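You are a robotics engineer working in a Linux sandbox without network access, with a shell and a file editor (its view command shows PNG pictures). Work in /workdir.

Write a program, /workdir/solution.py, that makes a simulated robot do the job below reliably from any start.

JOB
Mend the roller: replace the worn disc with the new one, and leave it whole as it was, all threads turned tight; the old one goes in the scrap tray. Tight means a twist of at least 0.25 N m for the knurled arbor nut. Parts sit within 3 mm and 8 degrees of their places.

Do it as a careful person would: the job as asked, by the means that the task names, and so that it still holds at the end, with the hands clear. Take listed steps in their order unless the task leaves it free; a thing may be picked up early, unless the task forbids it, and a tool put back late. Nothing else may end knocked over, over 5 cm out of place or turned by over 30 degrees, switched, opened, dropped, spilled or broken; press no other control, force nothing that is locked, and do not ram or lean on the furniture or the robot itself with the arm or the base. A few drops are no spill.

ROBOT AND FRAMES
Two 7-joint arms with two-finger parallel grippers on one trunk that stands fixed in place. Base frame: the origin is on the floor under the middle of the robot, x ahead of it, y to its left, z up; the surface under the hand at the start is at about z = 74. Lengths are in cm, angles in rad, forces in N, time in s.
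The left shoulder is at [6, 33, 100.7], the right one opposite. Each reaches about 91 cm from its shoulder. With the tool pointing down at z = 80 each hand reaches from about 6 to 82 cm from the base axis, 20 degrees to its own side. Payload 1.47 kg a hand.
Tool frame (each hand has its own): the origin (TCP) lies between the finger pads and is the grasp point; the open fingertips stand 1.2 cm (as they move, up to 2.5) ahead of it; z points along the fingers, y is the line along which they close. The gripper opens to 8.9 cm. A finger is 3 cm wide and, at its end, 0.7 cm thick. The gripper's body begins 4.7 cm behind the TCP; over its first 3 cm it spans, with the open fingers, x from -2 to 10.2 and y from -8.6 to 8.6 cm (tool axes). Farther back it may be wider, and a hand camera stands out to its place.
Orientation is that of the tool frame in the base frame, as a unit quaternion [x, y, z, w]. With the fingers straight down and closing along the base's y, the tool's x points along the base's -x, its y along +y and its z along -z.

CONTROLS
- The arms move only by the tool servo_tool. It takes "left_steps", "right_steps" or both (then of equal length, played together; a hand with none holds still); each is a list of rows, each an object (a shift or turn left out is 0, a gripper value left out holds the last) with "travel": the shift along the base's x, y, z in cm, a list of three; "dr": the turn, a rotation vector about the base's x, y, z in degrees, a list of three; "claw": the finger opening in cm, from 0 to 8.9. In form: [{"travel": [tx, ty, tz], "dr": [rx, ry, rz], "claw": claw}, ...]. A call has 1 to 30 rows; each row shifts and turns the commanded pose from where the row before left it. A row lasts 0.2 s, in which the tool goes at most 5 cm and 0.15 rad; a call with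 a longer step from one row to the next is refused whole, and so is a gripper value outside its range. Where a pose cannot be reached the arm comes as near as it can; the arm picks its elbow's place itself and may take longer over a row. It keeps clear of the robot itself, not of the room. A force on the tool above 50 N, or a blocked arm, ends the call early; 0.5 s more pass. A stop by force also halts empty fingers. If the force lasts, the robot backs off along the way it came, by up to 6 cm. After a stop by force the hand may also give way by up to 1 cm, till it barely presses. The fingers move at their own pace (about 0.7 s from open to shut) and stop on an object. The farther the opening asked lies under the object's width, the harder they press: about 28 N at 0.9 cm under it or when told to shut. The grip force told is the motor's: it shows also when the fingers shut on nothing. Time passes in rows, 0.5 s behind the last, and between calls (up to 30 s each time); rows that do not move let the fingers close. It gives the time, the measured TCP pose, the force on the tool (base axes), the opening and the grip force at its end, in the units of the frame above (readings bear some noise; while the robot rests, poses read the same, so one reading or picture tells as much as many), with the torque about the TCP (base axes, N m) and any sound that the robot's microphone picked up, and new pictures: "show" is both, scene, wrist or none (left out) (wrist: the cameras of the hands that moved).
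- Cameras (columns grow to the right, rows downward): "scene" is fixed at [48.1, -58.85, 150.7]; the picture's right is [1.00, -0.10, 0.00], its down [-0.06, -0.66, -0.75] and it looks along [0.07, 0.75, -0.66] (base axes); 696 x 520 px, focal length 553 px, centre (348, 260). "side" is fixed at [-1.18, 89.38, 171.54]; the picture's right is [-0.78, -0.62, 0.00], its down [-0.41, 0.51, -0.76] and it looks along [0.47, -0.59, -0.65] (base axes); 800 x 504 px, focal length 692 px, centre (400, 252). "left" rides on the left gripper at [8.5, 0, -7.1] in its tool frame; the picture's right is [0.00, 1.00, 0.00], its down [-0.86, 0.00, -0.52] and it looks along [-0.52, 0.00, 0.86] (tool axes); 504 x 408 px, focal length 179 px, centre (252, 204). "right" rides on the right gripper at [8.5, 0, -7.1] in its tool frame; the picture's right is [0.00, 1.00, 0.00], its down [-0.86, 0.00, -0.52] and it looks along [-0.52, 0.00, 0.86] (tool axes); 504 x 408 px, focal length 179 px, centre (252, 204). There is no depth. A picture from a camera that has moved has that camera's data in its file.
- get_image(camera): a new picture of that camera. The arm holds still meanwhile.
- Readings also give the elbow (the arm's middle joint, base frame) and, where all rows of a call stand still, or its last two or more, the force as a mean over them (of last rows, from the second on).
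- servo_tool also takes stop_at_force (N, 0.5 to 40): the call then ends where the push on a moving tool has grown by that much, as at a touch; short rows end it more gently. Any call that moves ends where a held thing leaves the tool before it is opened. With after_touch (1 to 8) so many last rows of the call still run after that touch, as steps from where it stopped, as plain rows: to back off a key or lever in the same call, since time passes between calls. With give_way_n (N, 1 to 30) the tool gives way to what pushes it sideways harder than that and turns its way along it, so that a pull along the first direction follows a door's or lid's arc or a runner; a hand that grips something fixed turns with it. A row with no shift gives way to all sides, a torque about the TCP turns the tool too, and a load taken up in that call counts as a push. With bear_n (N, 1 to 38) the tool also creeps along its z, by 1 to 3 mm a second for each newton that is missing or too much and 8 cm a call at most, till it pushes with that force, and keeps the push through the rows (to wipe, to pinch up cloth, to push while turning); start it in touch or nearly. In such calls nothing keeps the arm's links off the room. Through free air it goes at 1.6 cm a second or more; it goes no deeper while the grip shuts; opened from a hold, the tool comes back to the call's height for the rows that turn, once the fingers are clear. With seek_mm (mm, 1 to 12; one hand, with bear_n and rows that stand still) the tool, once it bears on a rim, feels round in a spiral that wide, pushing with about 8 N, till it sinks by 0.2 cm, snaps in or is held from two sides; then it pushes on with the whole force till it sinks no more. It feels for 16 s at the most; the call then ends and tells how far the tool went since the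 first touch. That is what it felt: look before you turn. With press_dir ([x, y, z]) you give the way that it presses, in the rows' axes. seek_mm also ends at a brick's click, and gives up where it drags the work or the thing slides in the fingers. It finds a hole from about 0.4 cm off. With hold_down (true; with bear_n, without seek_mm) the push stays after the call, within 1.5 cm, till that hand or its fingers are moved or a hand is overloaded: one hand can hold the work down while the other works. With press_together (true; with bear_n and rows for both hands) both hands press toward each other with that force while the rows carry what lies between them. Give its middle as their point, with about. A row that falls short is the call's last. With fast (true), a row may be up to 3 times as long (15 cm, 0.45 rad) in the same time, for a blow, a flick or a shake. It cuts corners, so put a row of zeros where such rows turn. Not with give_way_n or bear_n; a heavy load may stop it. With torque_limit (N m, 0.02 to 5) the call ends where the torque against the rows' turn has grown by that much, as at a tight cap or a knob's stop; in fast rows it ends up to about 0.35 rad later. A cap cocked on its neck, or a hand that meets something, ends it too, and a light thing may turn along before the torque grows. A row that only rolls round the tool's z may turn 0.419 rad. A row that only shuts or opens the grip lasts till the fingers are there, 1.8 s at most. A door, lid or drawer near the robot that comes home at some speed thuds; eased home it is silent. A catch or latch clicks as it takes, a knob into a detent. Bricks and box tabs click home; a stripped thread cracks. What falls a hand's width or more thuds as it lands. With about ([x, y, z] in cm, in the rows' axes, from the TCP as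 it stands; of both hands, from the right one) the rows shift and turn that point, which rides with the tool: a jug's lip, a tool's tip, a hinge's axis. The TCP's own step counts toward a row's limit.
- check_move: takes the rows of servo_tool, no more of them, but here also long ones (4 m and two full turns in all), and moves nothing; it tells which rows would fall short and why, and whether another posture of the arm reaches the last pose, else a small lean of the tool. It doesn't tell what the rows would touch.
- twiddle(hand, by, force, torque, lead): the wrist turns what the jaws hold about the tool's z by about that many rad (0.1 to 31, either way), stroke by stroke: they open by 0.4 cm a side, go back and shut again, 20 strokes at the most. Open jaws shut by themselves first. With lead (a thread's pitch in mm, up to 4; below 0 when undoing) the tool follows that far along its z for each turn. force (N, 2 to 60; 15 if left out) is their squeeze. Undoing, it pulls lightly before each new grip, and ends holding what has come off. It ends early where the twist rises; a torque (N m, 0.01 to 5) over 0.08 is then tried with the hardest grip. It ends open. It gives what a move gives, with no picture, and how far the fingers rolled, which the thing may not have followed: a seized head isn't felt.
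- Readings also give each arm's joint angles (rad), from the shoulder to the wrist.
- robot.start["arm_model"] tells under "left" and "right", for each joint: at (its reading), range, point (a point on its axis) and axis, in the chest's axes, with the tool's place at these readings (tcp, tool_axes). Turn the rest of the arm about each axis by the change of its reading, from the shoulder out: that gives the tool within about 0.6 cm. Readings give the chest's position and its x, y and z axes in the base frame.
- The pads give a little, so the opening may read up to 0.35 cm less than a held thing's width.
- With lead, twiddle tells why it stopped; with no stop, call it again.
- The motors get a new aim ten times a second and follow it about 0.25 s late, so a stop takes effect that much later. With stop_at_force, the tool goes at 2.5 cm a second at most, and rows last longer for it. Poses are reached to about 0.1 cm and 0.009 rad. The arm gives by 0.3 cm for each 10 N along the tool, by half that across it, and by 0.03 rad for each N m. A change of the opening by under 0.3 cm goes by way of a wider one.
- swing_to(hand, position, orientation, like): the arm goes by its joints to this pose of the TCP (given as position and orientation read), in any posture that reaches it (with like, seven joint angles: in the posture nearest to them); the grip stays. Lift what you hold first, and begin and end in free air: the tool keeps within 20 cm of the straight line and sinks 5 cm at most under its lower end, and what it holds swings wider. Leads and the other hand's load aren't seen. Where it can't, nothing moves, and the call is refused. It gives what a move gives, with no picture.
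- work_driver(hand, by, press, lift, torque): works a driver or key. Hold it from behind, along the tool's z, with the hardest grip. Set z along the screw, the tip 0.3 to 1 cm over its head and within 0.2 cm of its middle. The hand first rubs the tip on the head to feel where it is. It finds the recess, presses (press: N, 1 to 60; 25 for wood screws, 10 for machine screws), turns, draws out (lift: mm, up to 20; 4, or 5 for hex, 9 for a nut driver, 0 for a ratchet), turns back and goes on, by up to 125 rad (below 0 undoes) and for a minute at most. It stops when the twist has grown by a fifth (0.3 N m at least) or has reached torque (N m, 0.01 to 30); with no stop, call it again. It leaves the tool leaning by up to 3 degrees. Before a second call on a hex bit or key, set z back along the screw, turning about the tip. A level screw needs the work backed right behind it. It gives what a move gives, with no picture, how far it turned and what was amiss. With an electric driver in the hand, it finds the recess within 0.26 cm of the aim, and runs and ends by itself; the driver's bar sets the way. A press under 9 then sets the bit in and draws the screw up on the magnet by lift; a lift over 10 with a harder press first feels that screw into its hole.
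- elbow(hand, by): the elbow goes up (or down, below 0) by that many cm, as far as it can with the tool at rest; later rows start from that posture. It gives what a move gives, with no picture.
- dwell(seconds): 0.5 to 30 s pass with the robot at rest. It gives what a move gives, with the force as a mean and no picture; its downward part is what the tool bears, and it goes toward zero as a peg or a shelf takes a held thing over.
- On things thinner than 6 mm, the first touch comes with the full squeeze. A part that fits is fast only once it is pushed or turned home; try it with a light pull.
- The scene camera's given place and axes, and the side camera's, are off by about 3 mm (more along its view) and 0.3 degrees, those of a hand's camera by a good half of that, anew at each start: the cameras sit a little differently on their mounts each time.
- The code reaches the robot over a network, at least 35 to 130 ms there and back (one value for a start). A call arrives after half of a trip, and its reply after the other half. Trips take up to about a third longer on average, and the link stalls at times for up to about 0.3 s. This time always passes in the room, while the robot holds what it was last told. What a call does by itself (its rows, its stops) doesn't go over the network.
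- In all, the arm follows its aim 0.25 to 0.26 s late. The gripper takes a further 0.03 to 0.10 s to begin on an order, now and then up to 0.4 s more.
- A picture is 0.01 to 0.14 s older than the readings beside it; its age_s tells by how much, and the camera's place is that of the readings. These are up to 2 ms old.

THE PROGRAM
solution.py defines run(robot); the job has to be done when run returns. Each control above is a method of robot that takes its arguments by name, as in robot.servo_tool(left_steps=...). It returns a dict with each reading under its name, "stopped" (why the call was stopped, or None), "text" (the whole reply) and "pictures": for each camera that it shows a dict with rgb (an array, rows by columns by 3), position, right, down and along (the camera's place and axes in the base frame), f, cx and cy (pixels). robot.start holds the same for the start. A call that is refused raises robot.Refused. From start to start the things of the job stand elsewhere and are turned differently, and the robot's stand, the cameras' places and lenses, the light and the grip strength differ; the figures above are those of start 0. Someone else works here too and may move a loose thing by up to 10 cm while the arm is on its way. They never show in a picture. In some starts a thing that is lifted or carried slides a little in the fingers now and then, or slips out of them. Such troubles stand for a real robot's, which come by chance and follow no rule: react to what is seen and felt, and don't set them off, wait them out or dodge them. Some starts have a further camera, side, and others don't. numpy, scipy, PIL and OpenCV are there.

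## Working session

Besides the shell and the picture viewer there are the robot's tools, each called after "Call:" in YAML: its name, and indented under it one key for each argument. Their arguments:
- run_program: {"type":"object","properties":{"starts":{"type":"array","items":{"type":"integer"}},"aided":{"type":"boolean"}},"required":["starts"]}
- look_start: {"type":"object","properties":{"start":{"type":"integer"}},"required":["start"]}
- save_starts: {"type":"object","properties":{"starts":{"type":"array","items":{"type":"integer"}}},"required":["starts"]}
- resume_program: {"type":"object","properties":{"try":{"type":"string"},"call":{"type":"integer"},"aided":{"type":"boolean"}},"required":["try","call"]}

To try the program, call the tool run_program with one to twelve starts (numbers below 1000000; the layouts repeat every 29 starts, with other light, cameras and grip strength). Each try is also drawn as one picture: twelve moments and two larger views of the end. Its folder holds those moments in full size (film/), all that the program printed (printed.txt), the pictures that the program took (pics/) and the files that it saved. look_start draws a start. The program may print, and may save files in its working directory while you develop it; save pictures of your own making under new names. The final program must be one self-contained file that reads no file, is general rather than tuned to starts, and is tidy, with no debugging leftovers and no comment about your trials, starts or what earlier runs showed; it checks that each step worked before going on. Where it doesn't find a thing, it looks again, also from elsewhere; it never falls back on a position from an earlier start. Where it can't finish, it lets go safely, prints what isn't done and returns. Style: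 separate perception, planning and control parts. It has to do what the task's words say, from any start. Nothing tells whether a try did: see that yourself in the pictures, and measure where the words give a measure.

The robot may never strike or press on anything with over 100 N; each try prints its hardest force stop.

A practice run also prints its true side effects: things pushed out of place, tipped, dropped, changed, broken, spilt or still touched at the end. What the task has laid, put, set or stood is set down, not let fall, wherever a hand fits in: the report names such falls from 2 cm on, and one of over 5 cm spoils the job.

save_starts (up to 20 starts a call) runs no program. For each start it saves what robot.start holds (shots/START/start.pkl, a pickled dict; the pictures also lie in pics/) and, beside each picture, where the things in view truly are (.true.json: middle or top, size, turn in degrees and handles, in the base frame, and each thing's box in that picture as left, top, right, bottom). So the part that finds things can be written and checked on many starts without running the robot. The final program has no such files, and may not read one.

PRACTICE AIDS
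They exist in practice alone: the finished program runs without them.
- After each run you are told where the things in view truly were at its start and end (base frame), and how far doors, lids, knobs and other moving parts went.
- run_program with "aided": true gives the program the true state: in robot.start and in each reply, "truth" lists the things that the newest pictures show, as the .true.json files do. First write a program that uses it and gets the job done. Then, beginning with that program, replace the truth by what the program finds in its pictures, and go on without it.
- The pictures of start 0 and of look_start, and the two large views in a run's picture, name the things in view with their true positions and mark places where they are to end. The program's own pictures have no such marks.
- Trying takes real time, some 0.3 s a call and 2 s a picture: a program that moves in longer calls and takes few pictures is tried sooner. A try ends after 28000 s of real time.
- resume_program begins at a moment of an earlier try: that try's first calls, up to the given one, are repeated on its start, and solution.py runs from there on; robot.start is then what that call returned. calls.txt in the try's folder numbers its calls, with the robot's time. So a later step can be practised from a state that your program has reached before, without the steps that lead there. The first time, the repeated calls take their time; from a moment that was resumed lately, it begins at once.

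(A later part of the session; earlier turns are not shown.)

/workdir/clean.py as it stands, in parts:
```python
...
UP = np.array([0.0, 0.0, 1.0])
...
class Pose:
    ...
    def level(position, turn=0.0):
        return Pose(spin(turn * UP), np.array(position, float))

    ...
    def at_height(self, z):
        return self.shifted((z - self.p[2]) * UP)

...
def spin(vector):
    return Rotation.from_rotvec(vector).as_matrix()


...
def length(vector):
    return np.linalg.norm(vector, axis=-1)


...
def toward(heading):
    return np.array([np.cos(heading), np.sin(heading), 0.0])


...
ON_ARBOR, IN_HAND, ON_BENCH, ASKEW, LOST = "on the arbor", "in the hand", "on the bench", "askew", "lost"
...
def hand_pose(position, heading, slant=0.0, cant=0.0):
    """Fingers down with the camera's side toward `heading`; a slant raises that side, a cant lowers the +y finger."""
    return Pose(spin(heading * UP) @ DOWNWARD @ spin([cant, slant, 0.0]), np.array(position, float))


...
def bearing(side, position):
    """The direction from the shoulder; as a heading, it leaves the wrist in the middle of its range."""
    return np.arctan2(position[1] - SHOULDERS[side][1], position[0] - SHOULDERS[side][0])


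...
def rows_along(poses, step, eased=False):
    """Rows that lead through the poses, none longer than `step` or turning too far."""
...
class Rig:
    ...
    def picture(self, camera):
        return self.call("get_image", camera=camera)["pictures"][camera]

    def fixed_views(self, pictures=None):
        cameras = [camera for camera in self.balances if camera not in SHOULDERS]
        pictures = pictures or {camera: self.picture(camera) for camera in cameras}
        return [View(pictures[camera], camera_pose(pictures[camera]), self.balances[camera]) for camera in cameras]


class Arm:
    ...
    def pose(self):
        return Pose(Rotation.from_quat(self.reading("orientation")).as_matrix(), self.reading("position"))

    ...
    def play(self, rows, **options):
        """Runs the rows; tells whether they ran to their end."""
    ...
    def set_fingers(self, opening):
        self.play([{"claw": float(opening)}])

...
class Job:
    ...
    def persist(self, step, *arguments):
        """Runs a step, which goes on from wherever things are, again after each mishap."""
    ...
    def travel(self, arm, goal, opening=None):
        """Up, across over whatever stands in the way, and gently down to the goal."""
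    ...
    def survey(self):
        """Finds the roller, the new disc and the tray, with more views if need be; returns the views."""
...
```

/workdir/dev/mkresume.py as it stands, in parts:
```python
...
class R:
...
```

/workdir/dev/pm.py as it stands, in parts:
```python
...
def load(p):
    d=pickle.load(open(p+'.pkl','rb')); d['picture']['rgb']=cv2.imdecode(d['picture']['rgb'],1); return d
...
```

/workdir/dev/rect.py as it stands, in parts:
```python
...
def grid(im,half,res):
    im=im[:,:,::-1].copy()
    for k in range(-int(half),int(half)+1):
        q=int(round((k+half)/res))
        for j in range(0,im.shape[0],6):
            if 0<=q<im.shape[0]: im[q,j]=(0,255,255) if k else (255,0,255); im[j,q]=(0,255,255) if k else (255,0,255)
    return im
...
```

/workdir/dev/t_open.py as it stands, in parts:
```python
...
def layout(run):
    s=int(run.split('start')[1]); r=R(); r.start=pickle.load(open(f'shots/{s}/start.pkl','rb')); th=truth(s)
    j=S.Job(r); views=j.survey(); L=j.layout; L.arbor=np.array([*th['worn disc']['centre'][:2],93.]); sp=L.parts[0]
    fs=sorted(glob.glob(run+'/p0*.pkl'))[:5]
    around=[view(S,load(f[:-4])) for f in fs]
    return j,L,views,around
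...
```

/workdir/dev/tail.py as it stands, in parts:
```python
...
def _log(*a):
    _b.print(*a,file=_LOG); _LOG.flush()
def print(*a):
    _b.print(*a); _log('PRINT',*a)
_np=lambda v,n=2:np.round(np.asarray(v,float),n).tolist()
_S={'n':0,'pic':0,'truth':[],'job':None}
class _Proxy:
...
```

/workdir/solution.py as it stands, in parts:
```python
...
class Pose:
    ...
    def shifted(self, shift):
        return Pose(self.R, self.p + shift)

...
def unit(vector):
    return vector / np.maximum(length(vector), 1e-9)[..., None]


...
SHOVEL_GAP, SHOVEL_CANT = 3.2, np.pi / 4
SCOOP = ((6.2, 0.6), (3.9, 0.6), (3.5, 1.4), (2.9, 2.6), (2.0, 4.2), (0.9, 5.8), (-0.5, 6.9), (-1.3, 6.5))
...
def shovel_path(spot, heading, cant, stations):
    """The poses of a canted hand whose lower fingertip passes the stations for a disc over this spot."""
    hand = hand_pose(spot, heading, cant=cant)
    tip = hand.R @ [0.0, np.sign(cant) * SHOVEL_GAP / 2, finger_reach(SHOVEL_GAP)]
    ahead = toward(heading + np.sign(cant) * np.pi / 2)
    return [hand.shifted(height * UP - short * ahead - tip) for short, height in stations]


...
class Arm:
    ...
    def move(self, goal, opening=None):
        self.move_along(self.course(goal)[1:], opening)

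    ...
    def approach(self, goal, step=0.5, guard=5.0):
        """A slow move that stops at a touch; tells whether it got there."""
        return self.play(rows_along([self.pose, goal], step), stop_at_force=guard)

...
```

```bash
cd /workdir; cat exp/scoop.py | head -70; echo ------; head -40 exp/chord.py; grep -A32 "found askew.* 180  TRUE" runs/023_start3/log.txt | cut -c1-200; grep "found askew" runs/028_start0/log.txt
```

```text
def dirn(a): return np.array([np.cos(a), np.sin(a), 0.0])
def slanted(pose, toward, angle): return Pose(spin(angle*np.cross(-UP, dirn(toward))) @ pose.R, pose.p)
def tilt_to(arm, goal, step=3.0):
    start = arm.pose; v = spin_vector(goal.R @ start.R.T)
    n = int(np.ceil(1.5*max(length(v)/0.14, length(goal.p-start.p)/step, 1)))
    sh = np.linspace(0,1,n+1); sh = sh*sh*(3-2*sh)
    return arm.play([{"travel": ((goal.p-start.p)*d).tolist(), "dr": np.degrees(v*d).tolist()} for d in np.diff(sh)])
def disc(job):
    for cam in ('scene','left','right'):
        job.rig.picture(cam)
        o=[t for t in _S['truth'] if t['name']=='disc' and length(np.array(t['centre'][:2])-job.layout.arbor[:2])>2]
        if o: return o[0]
def show(job, name, A):
    t=disc(job)
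    _log('   ##', name, t and (t['centre'], t['tilt'], t['foot_top_z']), 'q', _np(A.reading('joint angles'),1), 'T', A.reading('ft_torque'))
def check(A, poses):
    rows=[]; last=A.pose
    for q in poses:
        rows.append({"travel":(q.p-last.p).tolist(),"dr":np.degrees(spin_vector(q.R@last.R.T)).tolist()}); last=q
    r=A.rig.robot.r.check_move(**{A.side+'_steps':rows})
    _log('CHECK', {k:v for k,v in r.items() if k not in ('pictures','truth')})
def _exp(robot):
    job = Job(robot); views = job.survey(); lay = job.layout
    known = [(lay.arbor[:2], 11), (lay.parts[0].pose.p[:2], 7), (lay.tray.p[:2], 14.0)]
    lay.open_map = open_bench(lay.grid, views, known)
    part=lay.parts[0]; A=job.worker; sg=1.0 if A.side=='left' else -1.0
    spot=lay.free_spot([A.side], part); _log('spot',spot)
    for k in range(4):
        t=disc(job)
        if t['tilt']>170: break
        part.pose=Pose.level(np.array(t['centre'])+[0,0,1.1]); part.where=ON_BENCH
        job.persist(job.pick, A, part)
        az=bearing(A.side,spot)+(-1 if spot[1]>lay.arbor[1] else 1)*1.9
        job.travel(A, hand_pose([*spot,99],az))
        A.load=None
        check(A,[slanted(hand_pose([*spot,92],az),az,1.0),slanted(hand_pose([*spot,92],az),az,2.0)])
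        tilt_to(A, slanted(hand_pose([*spot,92],az),az,2.0)); A.set_fingers(8.9)
        tilt_to(A, hand_pose([*spot,99],az)); show(job,'dropped',A)
    t=disc(job); c=np.array([*t['centre'][:2],74.0])
    if t['tilt']<170: return
    az=bearing(A.side,c)+(-1 if c[1]>lay.arbor[1] else 1)*1.3
    if dirn(az)@(lay.arbor-c)<0: az-=2*(-1 if c[1]>lay.arbor[1] else 1)*1.3
    hand=-np.sign(wrap(az-bearing(A.side,c)))
    def H(back,height,gap,az,hand):
        R=slanted(hand_pose(c,az+hand*np.pi/2),az,np.pi/4).R
        tip=np.array([0,-np.sign(R[2,1])*gap/2,finger_reach(gap)])
        return Pose(R,c-back*dirn(az)+height*UP-R@tip)
    G=3.2
    job.travel(A, hand_pose([*H(6.2,0,G,az,hand).p[:2],99],az+hand*np.pi/2),G)
    check(A,[H(6.2,12,G,az,hand),H(6.2,0.5,G,az,hand),H(1,7,G,az,hand)])
    A.move(H(6.2,12,G,az,hand)); A.feel_down(H(6.2,0.5,G,az,hand),0.8); z0=A.pose.p[2]-H(6.2,0.5,G,az,hand).p[2]; _log('touch',z0); show(job,'touched',A)
    A.approach(A.pose.shifted(0.1*UP),step=0.05); A.approach(A.pose.shifted(2.3*dirn(az)),step=0.15,guard=6.0); A.look(); show(job,'under',A)
    p0=A.pose
    for fw,up in ((0.4,1.0),(1.0,2.2),(1.9,3.9),(2.9,5.5)):
        A.approach(p0.shifted(fw*dirn(az)+up*UP),step=0.2,guard=6.0); A.look(); show(job,'lift',A)
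    A.set_fingers(0.0); A.look(); show(job,'shut',A)
    A.rise(6.0); show(job,'up',A)
    if A.gap<0.8: return
    A.move(hand_pose([*c[:2],89],az+hand*np.pi/2)); A.look(); show(job,'hanging',A)
    az2=az+np.pi; hand2=-hand
    A.move(H(1.6,10.0,1.2,az2,hand2)); show(job,'swung',A)
    A.approach(H(1.6,5.0,1.2,az2,hand2),step=0.15,guard=4.0); show(job,'rim down',A)
    A.set_fingers(2.0); show(job,'loose',A); A.set_fingers(G); show(job,'open',A)
    for back,h in ((2.6,4.0),(3.4,2.2),(3.8,0.75)):
        A.approach(H(back,h,G,az2,hand2),step=0.2,guard=6.0); show(job,'lower',A)
    A.approach(H(7.0,0.75,G,az2,hand2),step=0.2,guard=6.0); A.rise(5.0); show(job,'done',A)
def run(robot):
    _S['truth']=robot.start.get('truth')
    try: _exp(_Proxy(robot))
------

def tilt_to(arm, goal, step=3.0):
    start = arm.pose; v = spin_vector(goal.R @ start.R.T)
    n = int(np.ceil(1.5*max(length(v)/0.14, length(goal.p-start.p)/step, 1)))
    sh = np.linspace(0,1,n+1); sh = sh*sh*(3-2*sh)
    return arm.play([{"travel": ((goal.p-start.p)*d).tolist(), "dr": np.degrees(v*d).tolist()} for d in np.diff(sh)])
def show(job, name):
    job.rig.picture('scene')
    _log('   ##', name, [(t['name'], t['centre'], t['yaw'], t['tilt']) for t in _S['truth'] if t['name']=='disc' and length(np.array(t['centre'][:2])-job.layout.arbor[:2])>2])
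    for a in job.arms.values(): _log('      ', a.side, _np(a.pose.p), 'z', _np(a.pose.R[:,2]), 'x', _np(a.pose.R[:,0]), 'q', _np(a.reading('joint angles')), 'elbow', _np(a.reading('elbow')), 'gap', a.gap, a.reading('gripper_force'), 'T', a.reading('ft_torque'))
def _exp(robot):
    job = Job(robot); views = job.survey(); lay = job.layout
    known = [(lay.arbor[:2], 11), (lay.parts[0].pose.p[:2], 7), (lay.tray.p[:2], 14.0)]
    lay.open_map = open_bench(lay.grid, views, known)
    t = [t for t in robot.start['truth'] if t['name']=='disc' and t['centre'][2]<76][0]
    c = np.array(t['centre']); A = job.arms[lay.nearest_side(c)]; B, = [a for a in job.arms.values() if a is not A]
    h = bearing(A.side, c); X = spin(h*UP)[:,0]
    hand = hand_pose([*(c-5.0*X)[:2], 74.15+1.35], h)
    job.travel(A, hand.shifted(6*UP), OPEN); A.look(); A.lower_to(hand); A.look(); show(job,'down')
    A.approach(hand.shifted(1.9*X), step=0.1, guard=4.0); A.look(); show(job,'pushed')
    A.set_fingers(0.0); A.look(); show(job,'shut')
    A.rise(3.0); A.look(); show(job,'lifted')
    if A.gap < 6: return
    sgn = {'left':1.0,'right':-1.0}
    M = np.array([max(lay.arbor[0]-20,33.0), np.clip(lay.arbor[1],-10,10), 94.0])
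    def facing(side):
        return spin(-sgn[side]*np.pi/2*np.array([1.0,0,0])) @ hand_pose(M, -np.pi/2 if side=='left' else 0.0).R
    RA, RB = facing(A.side), facing(B.side)
    centre = np.array([3.8,0,0.75])
    pa = M - RA @ centre
    job.travel(A, hand_pose([pa[0], pa[1]+sgn[A.side]*10, 99], -np.pi/2 if A.side=='left' else 0.0)); show(job,'staged')
    tilt_to(A, Pose(RA, pa)); A.look(); show(job,'tilted')
    B.move(hand_pose([M[0], M[1]+sgn[B.side]*22, 99], -np.pi/2 if B.side=='left' else 0.0), OPEN)
    tilt_to(B, Pose(RB, M+[0,sgn[B.side]*12,0])); B.look(); show(job,'b tilted')
    B.approach(Pose(RB, M+[0,sgn[B.side]*5,0])); B.look(); show(job,'b near')
def run(robot):
    _S['truth']=robot.start.get('truth')
    try: _exp(_Proxy(robot))
    except Exception: _log(_tb.format_exc())
     found askew [44.35, -10.14, 75.06] 180  TRUE [44.4, -10.1, 75.1] tilt 180
>> regrasp disc
#210 check every row is in reach
#211 t600 r 29r [-5.87, -0.91, -4.46] claw 3.2 g- -> p[37.63, -8.64, 82.92] h75.2 lean[39.2, -10.4] F[-0.5, 0.1, 0.0] gap3.25 q7 0.8  
#212 t603 r 13r [0.03, -0.02, -4.85] g6.0 -> p[37.63, -8.58, 78.16] h75.1 lean[39.2, -10.5] F[-0.6, 0.2, 0.1] gap3.25 q7 1.0  
#213 t605 r 8r [0.04, -0.08, -1.09] g6.0 -> p[37.79, -8.64, 77.33] h75.1 lean[39.2, -10.5] F[-0.5, -0.1, 0.0] gap3.25 q7 1.0 STOP stopped in row 8 (right hand): the force on the tool changed by as muc
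#214 t606 r 2r [-0.12, -0.02, 0.1] g6.0 -> p[37.62, -8.65, 77.41] h75.0 lean[39.1, -10.2] F[-0.4, -0.4, 0.0] gap3.25 q7 1.0  
#215 t610 r 16r [2.27, -0.61, 0.02] g6.0 -> p[39.79, -9.31, 77.41] h75.0 lean[39.1, -10.6] F[-0.9, 0.2, 0.1] gap3.25 q7 1.0  
#216 t612 r 8r [0.49, -0.05, 1.02] g6.0 -> p[40.31, -9.44, 78.38] h75.1 lean[39.2, -10.5] F[-0.6, 0.9, -0.2] gap3.25 q7 1.0  
#217 t614 r 10r [0.55, -0.07, 1.25] g6.0 -> p[40.81, -9.44, 79.67] h75.0 lean[39.1, -10.6] F[-0.7, 0.1, 0.1] gap3.25 q7 0.9  
#218 t618 r 13r [0.92, -0.31, 1.66] g6.0 -> p[41.69, -9.82, 81.29] h74.5 lean[39.1, -10.5] F[-0.2, -0.2, -1.2] gap3.25 q7 0.9  
#219 t621 r 13r [1.0, -0.19, 1.64] g6.0 -> p[42.78, -9.89, 83.02] h75.2 lean[39.4, -10.5] F[-0.9, 0.7, -0.3] gap3.25 q7 0.8  
#220 t622 r 1r [0.0, 0.0, 0.0] claw 0.0 g- -> p[42.77, -9.9, 82.99] h75.1 lean[39.3, -10.6] F[-1.0, 0.7, 0.3] gap1.04 q7 0.8  
#221 t624 r 6r [-1.71, 0.46, 1.76] g10.0 -> p[41.02, -9.4, 84.69] h75.2 lean[39.2, -10.5] F[-0.3, 0.9, -2.1] gap1.04 q7 0.7  
     grip [([0.0, -0.5, 7.11], [0.0, 45.0])]
>> put_down right [42.5, -7.0, 73.96]
#222 check every row is in reach
#223 t625 r 2r [0.0, 0.0, 0.74] g- -> p[41.01, -9.45, 85.49] h75.1 lean[39.2, -10.6] F[0.2, 0.5, -2.4] gap1.04 q7 0.7  
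#224 t630 r 22r [3.25, 4.81, -0.04] g- -> p[44.18, -4.53, 85.45] h143.3 lean[-24.1, -32.5] F[0.6, 0.6, -1.9] gap1.04 q7 -1.7  
#225 t631 r 4r [0.08, -0.11, -1.98] g4.0 -> p[44.32, -4.72, 83.44] h143.3 lean[-24.4, -32.3] F[0.5, -1.2, -2.1] gap1.04 q7 -1.7  
#226 t634 r 26r [-0.06, 0.08, -2.57] g4.0 -> p[44.38, -4.65, 82.8] h143.4 lean[-24.4, -32.4] F[-0.7, -0.9, -2.0] gap1.04 q7 -1.7 STOP stopped in row 9 (right hand): the force on the tool changed by as
#227 t635 r 1r [0.0, 0.0, 0.0] claw 3.2 g- -> p[44.38, -4.65, 82.81] h143.4 lean[-24.4, -32.4] F[-0.2, -0.3, 1.6] gap3.17 q7 -1.7  
#228 t638 r 13r [-0.12, 0.01, -1.94] g6.0 -> p[44.23, -4.72, 80.91] h143.0 lean[-24.4, -32.3] F[-0.5, 1.0, 0.3] gap3.17 q7 -1.7  
#229 t641 r 14r [0.57, 0.8, -1.84] g6.0 -> p[44.76, -3.9, 79.09] h143.0 lean[-24.3, -32.3] F[-0.6, 0.1, -0.1] gap3.17 q7 -1.7  
#230 t643 r 6r [1.4, 1.83, -0.02] g6.0 -> p[46.21, -2.12, 79.05] h143.5 lean[-24.1, -32.5] F[0.1, 0.5, 0.4] gap3.17 q7 -1.7  
#231 t645 r 7r [0.56, 0.84, 0.02] g6.0 -> p[46.7, -1.26, 79.08] h143.5 lean[-24.1, -32.5] F[0.7, -1.0, 0.4] gap3.17 q7 -1.7  
#232 t646 r 4r [0.0, 0.0, 1.5] g10.0 -> p[46.82, -1.21, 80.68] h143.5 lean[-24.1, -32.5] F[0.7, 0.1, -0.2] gap3.17 q7 -1.7  
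>> search disc
#233 t648 r 7r [-2.08, -1.62, 18.28] g- -> p[44.63, -2.84, 98.78] h143.5 lean[-24.0, -32.5] F[-0.5, 0.5, -1.0] gap3.17 q7 -1.8  
>> feel_top 86.76 0.55
#234 t654 r 27r [6.8, -24.18, 0.18] claw 2.8 g- -> p[51.47, -27.04, 99.0] h7.6 lean[-0.1, 0.3] F[-0.1, -0.2, 0.1] gap2.74 q7 -0.0  
#235 t659 r 19r [-0.04, 0.02, -9.11] g4.0 -> p[51.46, -26.96, 90.01] h7.5 lean[0.2, 0.2] F[0.0, 0.6, -0.4] gap2.74 q7 -0.0  
#236 t662 r 13r [-0.03, -0.06, -1.27] g4.0 -> p[51.4, -27.09, 88.57] h7.5 lean[0.2, -0.2] F[0.8, 0.8, -0.3] gap2.74 q7 0.0  
     found askew [58.78, 3.7, 75.06] 180  TRUE [58.7, 3.7, 75.1] tilt 180
     found askew [60.7, 3.93, 75.06] 180  TRUE [60.7, 3.9, 75.1] tilt 180
     found askew [63.12, 3.57, 75.06] 180  TRUE [63.1, 3.5, 75.1] tilt 180
     found askew [65.5, 3.78, 75.06] 180  TRUE [65.5, 3.8, 75.1] tilt 180
     found askew [67.36, 4.54, 75.06] 180  TRUE [67.4, 4.5, 75.1] tilt 180
     found askew [69.87, 5.71, 75.06] 180  TRUE [69.9, 5.7, 75.1] tilt 180
     found askew [71.17, 6.57, 75.06] 180  TRUE [71.2, 6.6, 75.1] tilt 180
     found askew [72.4, 9.01, 75.06] 180  TRUE [72.4, 9.0, 75.1] tilt 180
     found askew [73.56, 10.43, 75.06] 180  TRUE [73.6, 10.4, 75.1] tilt 180
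     found askew [74.43, 12.74, 75.06] 180  TRUE [74.4, 12.7, 75.1] tilt 180
```

```bash
cd /workdir; python3 - <<'E'
import json,glob,sys
sys.path[:0]=['.','dev']
from pm import load
for f in sorted(glob.glob('runs/028_start0/p0[0-9][0-9].pkl'))[:5]:
    d=load(f[:-4])
    print(f,[ {k:v for k,v in t.items() if k!='box'} for t in d['truth'] if t['name'] in('worn disc',)])
for t in d['truth']: print(t)
E
cat dev/pm.py; ls runs/028_start0/*.pkl | head -12
```

```text
runs/028_start0/p010.pkl [{'name': 'worn disc', 'centre': [58.7, 3.7, 75.1], 'size': [10.0, 10.0, 2.2], 'yaw': 98.0, 'tilt': 180, 'foot_top_z': [74.0, 76.2]}]
runs/028_start0/p014.pkl [{'name': 'worn disc', 'centre': [58.7, 3.7, 75.1], 'size': [10.0, 10.0, 2.2], 'yaw': 98.0, 'tilt': 180, 'foot_top_z': [74.0, 76.2]}]
runs/028_start0/p019.pkl [{'name': 'worn disc', 'centre': [58.7, 3.7, 75.1], 'size': [10.0, 10.0, 2.2], 'yaw': 98.0, 'tilt': 180, 'foot_top_z': [74.0, 76.2]}]
runs/028_start0/p024.pkl [{'name': 'worn disc', 'centre': [58.7, 3.7, 75.1], 'size': [10.0, 10.0, 2.2], 'yaw': 98.0, 'tilt': 180, 'foot_top_z': [74.0, 76.2]}]
runs/028_start0/p048.pkl [{'name': 'worn disc', 'centre': [60.7, 3.9, 75.1], 'size': [10.0, 10.0, 2.2], 'yaw': 93.0, 'tilt': 180, 'foot_top_z': [74.0, 76.2]}]
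{'name': 'disc', 'centre': [61.5, 13.0, 79.3], 'size': [10.0, 10.0, 2.2], 'yaw': -90.0, 'tilt': 0, 'foot_top_z': [78.2, 80.4]}
{'name': 'disc', 'centre': [61.5, 13.0, 82.5], 'size': [10.0, 10.0, 2.2], 'yaw': -90.0, 'tilt': 0, 'foot_top_z': [81.4, 83.6]}
{'name': 'spacer', 'centre': [61.5, 13.0, 84.1], 'size': [4.0, 4.0, 1.0], 'yaw': -90.0, 'tilt': 0, 'foot_top_z': [83.6, 84.6]}
{'name': 'disc', 'centre': [50.7, 36.3, 75.1], 'size': [10.0, 10.0, 2.2], 'yaw': 177.0, 'tilt': 0, 'foot_top_z': [74.0, 76.2]}
{'name': 'disc', 'centre': [48.1, 22.5, 75.1], 'size': [10.0, 10.0, 2.2], 'yaw': -61.0, 'tilt': 0, 'foot_top_z': [74.0, 76.2]}
{'name': 'roller flange', 'centre': [48.4, 2.9, 74.5], 'size': [5.4, 5.4, 1.0], 'yaw': -140.0, 'tilt': 0, 'foot_top_z': [74.0, 75.0]}
{'name': 'knurled arbor nut', 'centre': [44.1, 5.2, 75.0], 'size': [4.0, 3.8, 2.0], 'yaw': 29.0, 'tilt': 0, 'foot_top_z': [74.0, 76.0]}
{'name': 'worn disc', 'centre': [60.7, 3.9, 75.1], 'size': [10.0, 10.0, 2.2], 'yaw': 93.0, 'tilt': 180, 'foot_top_z': [74.0, 76.2]}
{'name': 'scrap', 'top': [58.1, -17.7, 74.4], 'size': [15.2, 15.2], 'yaw': -99.0}
{'name': 'scrap tray', 'centre': [58.1, -17.7, 75.7], 'size': [16.0, 16.0, 3.5], 'yaw': -99.0, 'tilt': 0, 'foot_top_z': [74.0, 77.5]}
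{'name': 'leaflet', 'centre': [90.8, 28.3, 87.3], 'size': [42.0, 19.3, 26.5], 'yaw': -82.0, 'tilt': 0, 'foot_top_z': [74.0, 100.5]}
"""pm.py out.png zoom cols  run/pNNN[:x,y,z,half] ...  -- montage of saved pictures, optional crop round a world point"""
import sys,pickle,cv2,numpy as np
def load(p):
    d=pickle.load(open(p+'.pkl','rb')); d['picture']['rgb']=cv2.imdecode(d['picture']['rgb'],1); return d
if __name__=='__main__':
    out,size,cols=sys.argv[1],int(sys.argv[2]),int(sys.argv[3]); tiles=[]
    for a in sys.argv[4:]:
        p,_,c=a.partition(':'); d=load(p); pic=d['picture']; im=pic['rgb'][:,:,::-1].copy()
        if c:
            x,y,z,h=map(float,c.split(',')); v=np.array([x,y,z])-pic['position']
            dep=v@pic['along']; u=pic['cx']+pic['f']*(v@pic['right'])/dep; w=pic['cy']+pic['f']*(v@pic['down'])/dep; r=pic['f']*h/dep
            s=size/(2*r); M=np.array([[s,0,-s*(u-r)],[0,s,-s*(w-r)]]); im=cv2.warpAffine(im,M,(size,size),flags=cv2.INTER_CUBIC)
        else:
            s=size/im.shape[1]; im=cv2.resize(im,None,fx=s,fy=s,interpolation=cv2.INTER_CUBIC); im=np.pad(im,((0,size-im.shape[0]),(0,0),(0,0)))
        cv2.putText(im,p.split('_')[-1],(3,14),0,0.45,(0,255,255),1); tiles.append(im)
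    while len(tiles)%cols: tiles.append(tiles[0]*0)
    cv2.imwrite(out,np.vstack([np.hstack(tiles[i:i+cols]) for i in range(0,len(tiles),cols)]))
runs/028_start0/p010.pkl
runs/028_start0/p014.pkl
runs/028_start0/p019.pkl
runs/028_start0/p024.pkl
runs/028_start0/p048.pkl
runs/028_start0/p052.pkl
runs/028_start0/p057.pkl
runs/028_start0/p062.pkl
runs/028_start0/p086.pkl
runs/028_start0/p090.pkl
runs/028_start0/p095.pkl
runs/028_start0/p100.pkl
```

```bash
cd /workdir; python3 dev/pm.py /tmp/m.png 420 3 runs/028_start0/p014:58.7,3.7,75,10 runs/028_start0/p024:58.7,3.7,75,10 runs/028_start0/p052:60.7,3.9,75,10 runs/028_start0/p062:60.7,3.9,75,10 runs/028_start0/p090:63.1,3.5,75,10 runs/028_start0/p100:63.1,3.5,75,10
```

```text
(no output)
```

View /tmp/m.png

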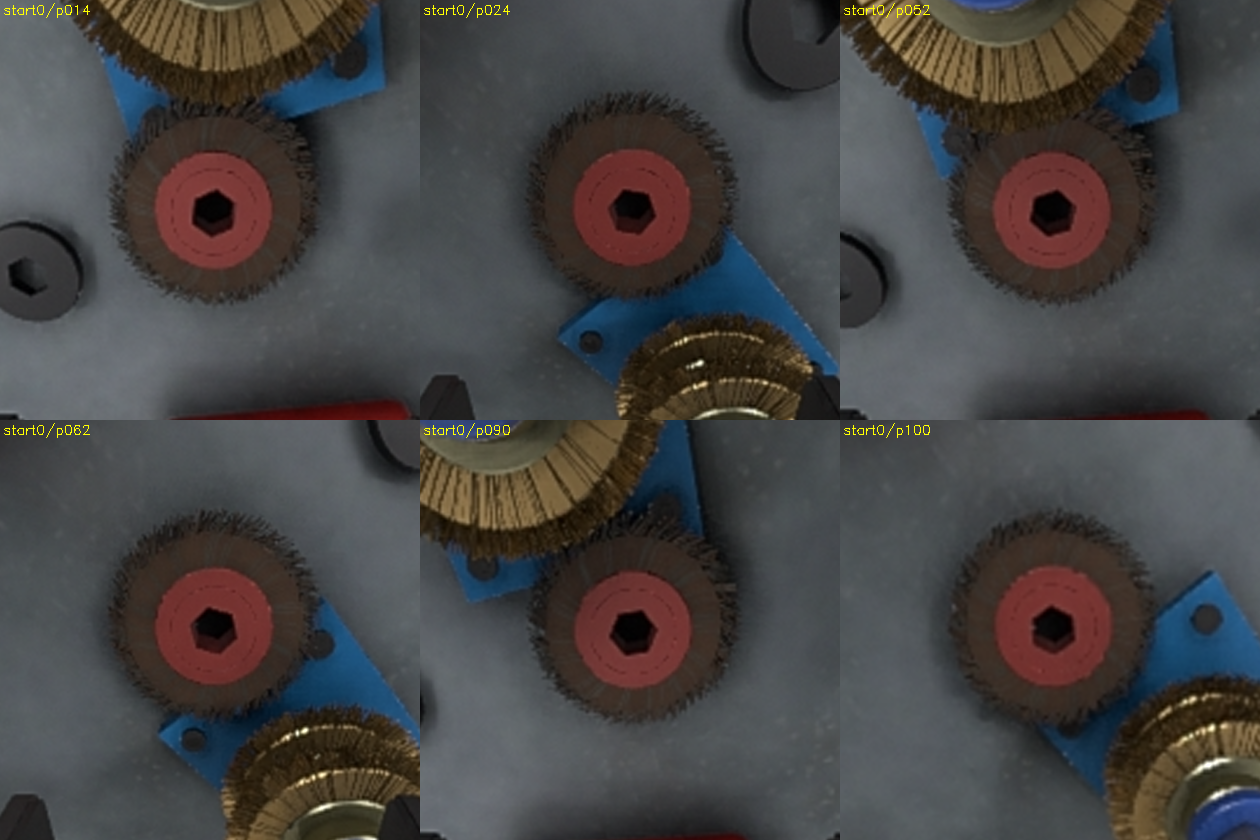

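```bash
cd /workdir; cat > exp/flip.py <<'E'

def disc(job):
    for cam in ('scene','left','right'):
        job.rig.picture(cam)
        o=[t for t in _S['truth'] if t['name']=='disc' and length(np.array(t['centre'][:2])-job.layout.arbor[:2])>2]
        if o: return o[0]
def show(job, name, A):
    t=disc(job)
    _log('   ##', name, t and (t['centre'], t['tilt'], t['foot_top_z']), 'tcp',_np(A.pose.p),'gap',A.gap)
    return t
def invert(job,part,A,spot):
    lay=job.layout
    for k in range(5):
        t=disc(job)
        if t['tilt']>170 and length(np.array(t['centre'][:2])-spot[:2])<9: return t
        if t['tilt']>10: return t
        part.pose=Pose.level(np.array(t['centre'])+[0,0,1.1]); part.where=ON_BENCH
        job.persist(job.pick, A, part)
        az=bearing(A.side,spot)+1.9
        job.travel(A, hand_pose([*spot[:2],99],az))
        A.load=None; part.where=LOST
        top=A.pose; R=spin(2.0*np.cross(-UP,toward(az)))@top.R
        A.play(rows_along([top,Pose(R,np.array([*spot[:2],88.]))],3.0)); A.set_fingers(8.9)
        A.play(rows_along([A.pose,top],3.0)); show(job,'dropped',A)
def setup(robot):
    job = Job(robot); job.survey(); lay = job.layout
    job.persist(job.measure_arbor,[]+job.rig.fixed_views()) if False else None
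    lay.open_map=np.full(lay.grid.xy.shape[:2],20.)
    lay.arbor[2]=92.96
    return job,lay,lay.parts[0],job.worker
E
cat > exp/flip1.py <<'E'
def _exp(robot):
    job,lay,part,A=setup(robot)
    invert(job,part,A,np.array([48.,42.,74.]))
def run(robot):
    _S['truth']=robot.start.get('truth')
    try: _exp(_Proxy(robot))
    except Exception: _log(_tb.format_exc())
E
cat clean.py dev/tail.py exp/flip.py exp/flip1.py > solution.py
```

```text
(no output)
```

Call:
run_program:
  starts: [7]
  aided: true

```text
start 7: the program ran to its end; ended at 44 s after 23 calls; force stops 0; side effects: none; picture: runs/029_start7/film.png
truly, at the start (base frame, cm): disc middle [56.5, 8.0, 79.3], turned -90.0 degrees; disc middle [56.5, 8.0, 82.5], turned -90.0 degrees; disc middle [58.4, 25.6, 75.1], turned 153.0 degrees; disc middle [56.5, 8.0, 88.9], turned -90.0 degrees; roller flange middle [56.5, 8.0, 90.5], turned -90.0 degrees; knurled arbor nut middle [56.5, 8.0, 92.0], turned -90.0 degrees; worn disc middle [56.5, 8.0, 85.7], turned -90.0 degrees; scrap top [73.3, -10.0, 74.4], turned -98.0 degrees
truly, at the end (base frame, cm): disc middle [56.5, 8.0, 79.3], turned -90.0 degrees; disc middle [56.5, 8.0, 82.5], turned -90.0 degrees; disc middle [48.0, 38.2, 75.1], turned 165.0 degrees; disc middle [56.5, 8.0, 88.9], turned -90.0 degrees; roller flange middle [56.5, 8.0, 90.5], turned -90.0 degrees; knurled arbor nut middle [56.5, 8.0, 92.0], turned -90.0 degrees; worn disc middle [56.5, 8.0, 85.7], turned -90.0 degrees; scrap top [73.3, -10.0, 74.4], turned -98.0 degrees
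```

```bash
cd /workdir; grep -v "image\|dwell" runs/029_start7/log.txt | cut -c1-200 | tail -14; tail -3 runs/029_start7/calls.txt
```

```text
#5 t18 l 3r [0.6, 0.1, -0.89] g- -> p[58.41, 25.53, 82.99] h-7.9 lean[0.1, -0.4] F[0.2, -0.5, 0.7] gap6.01 q7 -0.3  
     find disc r2.5 () {} -> [58.43, 25.64, 76.16] turn 2.9 tilt [0.0, -0.0] sup 0.84  TRUE [58.4, 25.6, 76.2] yaw 3 tilt 0
#8 t22 l 7r [0.03, 0.11, -3.37] g5.0 -> p[58.45, 25.68, 79.56] h-8.1 lean[-0.2, 0.1] F[-0.5, 0.5, -0.2] gap6.01 q7 -0.3  
     find disc r2.5 () {} -> [58.39, 25.65, 76.16] turn 2.9 tilt [0.3, -0.1] sup 0.87  TRUE [58.4, 25.6, 76.2] yaw 3 tilt 0
#11 t24 l 4r [-0.08, -0.01, -1.78] g5.0 -> p[58.28, 25.67, 77.83] h-8.1 lean[-0.1, 0.1] F[-0.8, 0.4, 0.6] gap6.01 q7 -0.3  
     find disc r2.5 () {} -> [58.35, 25.61, 76.16] turn 2.7 tilt [0.5, -0.1] sup 0.89  TRUE [58.4, 25.6, 76.2] yaw 3 tilt 0
#14 t27 l 1r [0.0, 0.0, 0.0] claw 2.6 g- -> p[58.3, 25.66, 77.85] h-8.1 lean[-0.1, 0.1] F[-0.7, -0.6, 0.9] gap3.97 q7 -0.3  
     find disc r1.0 () {'coloured': False} -> [58.36, 25.72, 76.16] turn 2.9 tilt [0.5, 0.0] sup 0.86  TRUE [58.4, 25.7, 76.2] yaw 3 tilt 0
#17 t30 l 3r [0.0, 0.0, 5.11] g- -> p[58.3, 25.63, 83.01] h-8.1 lean[-0.1, 0.1] F[-0.7, -0.2, -1.8] gap3.97 q7 -0.2  
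#18 t35 l 25r [-10.3, 16.37, 15.95] g- -> p[47.93, 41.98, 98.79] h121.0 lean[-0.0, 0.2] F[0.1, 0.0, -1.9] gap3.97 q7 2.1  
#19 t39 l 15r [0.07, 0.02, -10.79] g- -> p[48.22, 41.87, 88.36] h-60.4 lean[-27.2, 44.5] F[0.3, -0.5, -2.2] gap3.97 q7 2.3  the left wrist leant on something, up to 22 N
#20 t40 l 1r [0.0, 0.0, 0.0] claw 8.9 g- -> p[48.31, 41.94, 88.34] h-60.4 lean[-26.9, 44.7] F[0.8, -0.2, 0.6] gap8.88 q7 2.3  the left wrist leant on something, up to 20 N | heard: thud
#21 t44 l 15r [-0.38, 0.04, 10.45] g- -> p[47.56, 41.96, 98.55] h120.3 lean[-0.2, 0.6] F[-0.3, -0.6, 0.2] gap8.88 q7 2.1  the left wrist leant on something, up to 11 N
   ## dropped ([48.0, 38.2, 75.1], 180, [74.0, 76.2]) tcp [47.56, 41.96, 98.55] gap 8.88
21 43.7 s servo_tool
22 43.8 s get_image
23 43.9 s get_image
```

```bash
cd /workdir; export OMP_NUM_THREADS=1 OPENBLAS_NUM_THREADS=1; python3 dev/mkresume.py runs/023_start7 100 "_exp(job); return"; cp solution.py exp/base7.py; cat > exp/flip2.py <<'E'
def scoop(job,A,stations,heading,way,gap=3.2,cant=np.pi/4,shut=True):
    t=disc(job); spot=np.array([*t['centre'][:2],job.layout.bench])
    global SHOVEL_GAP; SHOVEL_GAP=gap
    path=shovel_path(spot,heading,way*cant,stations)
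    _log('== scoop',stations,round(np.degrees(heading)),way,gap,round(np.degrees(cant)))
    A.move(path[0].shifted(6*UP),gap)
    raised=0
    for q,s in zip(path,stations):
        goal=q.shifted(raised*UP)
        if length(A.pose.p-goal.p)>3: A.approach(goal.shifted(unit(A.pose.p-goal.p)),step=0.4,guard=6.)
        if not A.approach(goal,step=0.15,guard=6.):
            raised+=max(A.pose.p[2]-goal.p[2],0)+0.1; A.approach(q.shifted(raised*UP),step=0.15,guard=6.)
        show(job,str(s)+' r%.2f'%raised,A)
    if shut: A.set_fingers(0.); show(job,'shut',A)
    A.approach(A.pose.shifted(-2.5*A.pose.R[:,2])); show(job,'back',A)
def _exp(job):
    A=job.worker
    scoop(job,A,SCOOP,np.pi/2,-1)
E
cat exp/base7.py exp/flip.py exp/flip2.py > solution.py
```

```text
(no output)
```

Call:
resume_program:
  try: "029_start7"
  call: 23
  aided: true

```text
start 7: the program ran to its end; ended at 77 s after 24 calls; force stops 0; side effects: none; picture: runs/030_start7/film.png
truly, at the start (base frame, cm): disc middle [56.5, 8.0, 79.3], turned -90.0 degrees; disc middle [56.5, 8.0, 82.5], turned -90.0 degrees; disc middle [58.4, 25.6, 75.1], turned 153.0 degrees; disc middle [56.5, 8.0, 88.9], turned -90.0 degrees; roller flange middle [56.5, 8.0, 90.5], turned -90.0 degrees; knurled arbor nut middle [56.5, 8.0, 92.0], turned -90.0 degrees; worn disc middle [56.5, 8.0, 85.7], turned -90.0 degrees; scrap top [73.3, -10.0, 74.4], turned -98.0 degrees
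truly, at the end (base frame, cm): disc middle [56.5, 8.0, 79.3], turned -90.0 degrees; disc middle [56.5, 8.0, 82.5], turned -90.0 degrees; disc middle [40.5, 54.9, 75.1], turned -105.0 degrees; disc middle [56.5, 8.0, 88.9], turned -90.0 degrees; roller flange middle [56.5, 8.0, 90.5], turned -90.0 degrees; knurled arbor nut middle [56.5, 8.0, 92.0], turned -90.0 degrees; worn disc middle [56.5, 8.0, 85.7], turned -90.0 degrees; scrap top [73.3, -10.0, 74.4], turned -98.0 degrees
```

```bash
cd /workdir; grep "##\|==\|STOP\|Err\|leant" runs/030_start7/log.txt | cut -c1-200 | tail -24
```

```text
== scoop ((6.2, 0.6), (3.9, 0.6), (3.5, 1.4), (2.9, 2.6), (2.0, 4.2), (0.9, 5.8), (-0.5, 6.9), (-1.3, 6.5)) 90 -1 3.2 45
   ## (6.2, 0.6) r0.00 ([39.4, 54.8, 75.1], 0, [74.0, 76.2]) tcp [32.56, 54.74, 77.39] gap 3.15
   ## (3.9, 0.6) r0.00 ([40.1, 54.8, 75.1], 0, [74.0, 76.2]) tcp [34.74, 54.79, 77.44] gap 3.18
   ## (3.5, 1.4) r0.00 ([40.5, 54.9, 75.1], 0, [74.0, 76.2]) tcp [35.24, 54.8, 78.2] gap 3.16
   ## (2.9, 2.6) r0.00 ([40.5, 54.9, 75.1], 0, [74.0, 76.2]) tcp [35.85, 54.79, 79.54] gap 3.16
   ## (2.0, 4.2) r0.00 ([40.5, 54.9, 75.1], 0, [74.0, 76.2]) tcp [36.71, 54.87, 81.16] gap 3.16
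   ## (0.9, 5.8) r0.00 ([40.5, 54.9, 75.1], 0, [74.0, 76.2]) tcp [37.94, 54.59, 82.7] gap 3.16
   ## (-0.5, 6.9) r0.00 ([40.5, 54.9, 75.1], 0, [74.0, 76.2]) tcp [39.3, 54.93, 83.74] gap 3.16
   ## (-1.3, 6.5) r0.00 ([40.5, 54.9, 75.1], 0, [74.0, 76.2]) tcp [40.0, 54.76, 83.43] gap 3.16
   ## shut ([40.5, 54.9, 75.1], 0, [74.0, 76.2]) tcp [40.02, 54.71, 83.45] gap 0.0
   ## back ([40.5, 54.9, 75.1], 0, [74.0, 76.2]) tcp [38.32, 54.79, 85.25] gap 0.0
```

```bash
cd /workdir; cat > exp/flip2.py <<'E'
SPOT=np.array([48.,42.,74.])
def scoop(job,A,stations,heading,way,gap=3.2,cant=np.pi/4,shut=True):
    t=invert(job,job.layout.parts[0],A,SPOT)
    if t is None or t['tilt']<170: _log('== not inverted',t); return
    spot=np.array([*t['centre'][:2],job.layout.bench])
    global SHOVEL_GAP; SHOVEL_GAP=gap
    path=shovel_path(spot,heading,way*cant,stations)
    _log('== scoop',stations,round(np.degrees(heading)),way,gap,round(np.degrees(cant)),t['centre'])
    A.move(A.pose.at_height(max(A.pose.p[2],88)))
    A.move(path[0].shifted(8*UP),gap)
    raised=0
    for q,s in zip(path,stations):
        goal=q.shifted(raised*UP)
        if length(A.pose.p-goal.p)>3: A.approach(goal.shifted(unit(A.pose.p-goal.p)),step=0.4,guard=6.)
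        if not A.approach(goal,step=0.15,guard=6.):
            raised+=max(A.pose.p[2]-goal.p[2],0)+0.1; A.approach(q.shifted(raised*UP),step=0.15,guard=6.)
        show(job,str(s)+' r%.2f'%raised,A)
    if shut: A.set_fingers(0.); show(job,'shut',A)
    A.approach(A.pose.shifted(-2.5*A.pose.R[:,2])); show(job,'back',A)
    if A.gap>0.5:
        q=shovel_path(SPOT,heading,way*cant,stations)[4]
        A.move(q.shifted(5*UP)); A.approach(q); A.set_fingers(gap); A.approach(A.pose.shifted(-4*A.pose.R[:,2]))
def _exp(robot):
    job,lay,part,A=setup(robot)
    for k in range(2):
        scoop(job,A,SCOOP,np.pi/2,-1)
        scoop(job,A,((6.2, 0.2), (3.9, 0.2), (3.5, 1.2), (2.9, 2.4), (2.0, 4.1), (1.0, 5.7)),-np.pi/2,1)
def run(robot):
    _S['truth']=robot.start.get('truth')
    try: _exp(_Proxy(robot))
    except Exception: _log(_tb.format_exc())
E
sed -i 's/\[\*spot\[:2\],88.\]/[*spot[:2],90.]/; s/<9: return t/<19: return t/' exp/flip.py
cat clean.py dev/tail.py exp/flip.py exp/flip2.py > solution.py
```

```text
(no output)
```

Call:
run_program:
  starts: [7]
  aided: true

```text
start 7: the program ran to its end; ended at 35 s after 19 calls; force stops 0; side effects: none; picture: runs/031_start7/film.png
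truly, at the start (base frame, cm): disc middle [56.5, 8.0, 79.3], turned -90.0 degrees; disc middle [56.5, 8.0, 82.5], turned -90.0 degrees; disc middle [58.4, 25.6, 75.1], turned 153.0 degrees; disc middle [56.5, 8.0, 88.9], turned -90.0 degrees; roller flange middle [56.5, 8.0, 90.5], turned -90.0 degrees; knurled arbor nut middle [56.5, 8.0, 92.0], turned -90.0 degrees; worn disc middle [56.5, 8.0, 85.7], turned -90.0 degrees; scrap top [73.3, -10.0, 74.4], turned -98.0 degrees
truly, at the end (base frame, cm): roller flange middle [56.5, 8.0, 77.7], turned -90.0 degrees; disc middle [56.5, 8.0, 79.3], turned -90.0 degrees; disc middle [56.5, 8.0, 82.5], turned -90.0 degrees; disc middle [52.2, 35.9, 75.1], turned -133.0 degrees; disc middle [56.5, 8.0, 88.9], turned -90.0 degrees; roller flange middle [56.5, 8.0, 90.5], turned -90.0 degrees; knurled arbor nut middle [56.5, 8.0, 92.0], turned -90.0 degrees; worn disc middle [56.5, 8.0, 85.7], turned -90.0 degrees; scrap top [73.3, -10.0, 74.4], turned -98.0 degrees; leaflet middle [89.9, 34.0, 87.3], turned -85.0 degrees
```

```bash
cd /workdir; grep "##\|==\|STOP\|Err" runs/031_start7/log.txt | cut -c1-170 | tail -60
```

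```text
#18 t34 l 25r [-10.37, 16.56, 15.94] g- -> p[49.72, 39.37, 96.02] h98.5 lean[0.1, -0.1] F[0.0, 0.2, 0.1] gap2.63 q7 1.7 STOP stopped in row 20 (left hand): the held thing
```

```bash
cd /workdir; python3 - <<'E'
s=open('exp/flip.py').read()
s=s.replace("        job.travel(A, hand_pose([*spot[:2],99],az))\n","        try: job.travel(A, hand_pose([*spot[:2],99],az))\n        except Mishap: continue\n")
open('exp/flip.py','w').write(s)
E
cat clean.py dev/tail.py exp/flip.py exp/flip2.py > solution.py
```

```text
(no output)
```

Call:
run_program:
  starts: [87]
  aided: true

```text
start 87: the program ran to its end; ended at 559 s after 386 calls; force stops 0; side effects: br disc was dropped, not set down; picture: runs/032_start87/film.png
truly, at the start (base frame, cm): disc middle [61.5, 13.0, 79.3], turned -90.0 degrees; disc middle [61.5, 13.0, 82.5], turned -90.0 degrees; disc middle [50.7, 36.3, 75.1], turned 177.0 degrees; disc middle [61.5, 13.0, 88.9], turned -90.0 degrees; roller flange middle [61.5, 13.0, 90.5], turned -90.0 degrees; knurled arbor nut middle [61.5, 13.0, 92.0], turned -90.0 degrees; worn disc middle [61.5, 13.0, 85.7], turned -90.0 degrees; scrap top [57.7, -12.0, 74.4], turned -86.0 degrees
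truly, at the end (base frame, cm): disc middle [61.5, 13.0, 79.3], turned -91.0 degrees; disc middle [61.5, 13.0, 82.5], turned -91.0 degrees; disc middle [42.0, 51.6, 75.1], turned -173.0 degrees; disc middle [61.5, 13.0, 88.9], turned -93.0 degrees; roller flange middle [61.5, 13.0, 90.5], turned -93.0 degrees; knurled arbor nut middle [61.5, 13.0, 92.0], turned -87.0 degrees; worn disc middle [61.5, 13.0, 85.7], turned -91.0 degrees; scrap top [57.7, -12.0, 74.4], turned -86.0 degrees
```

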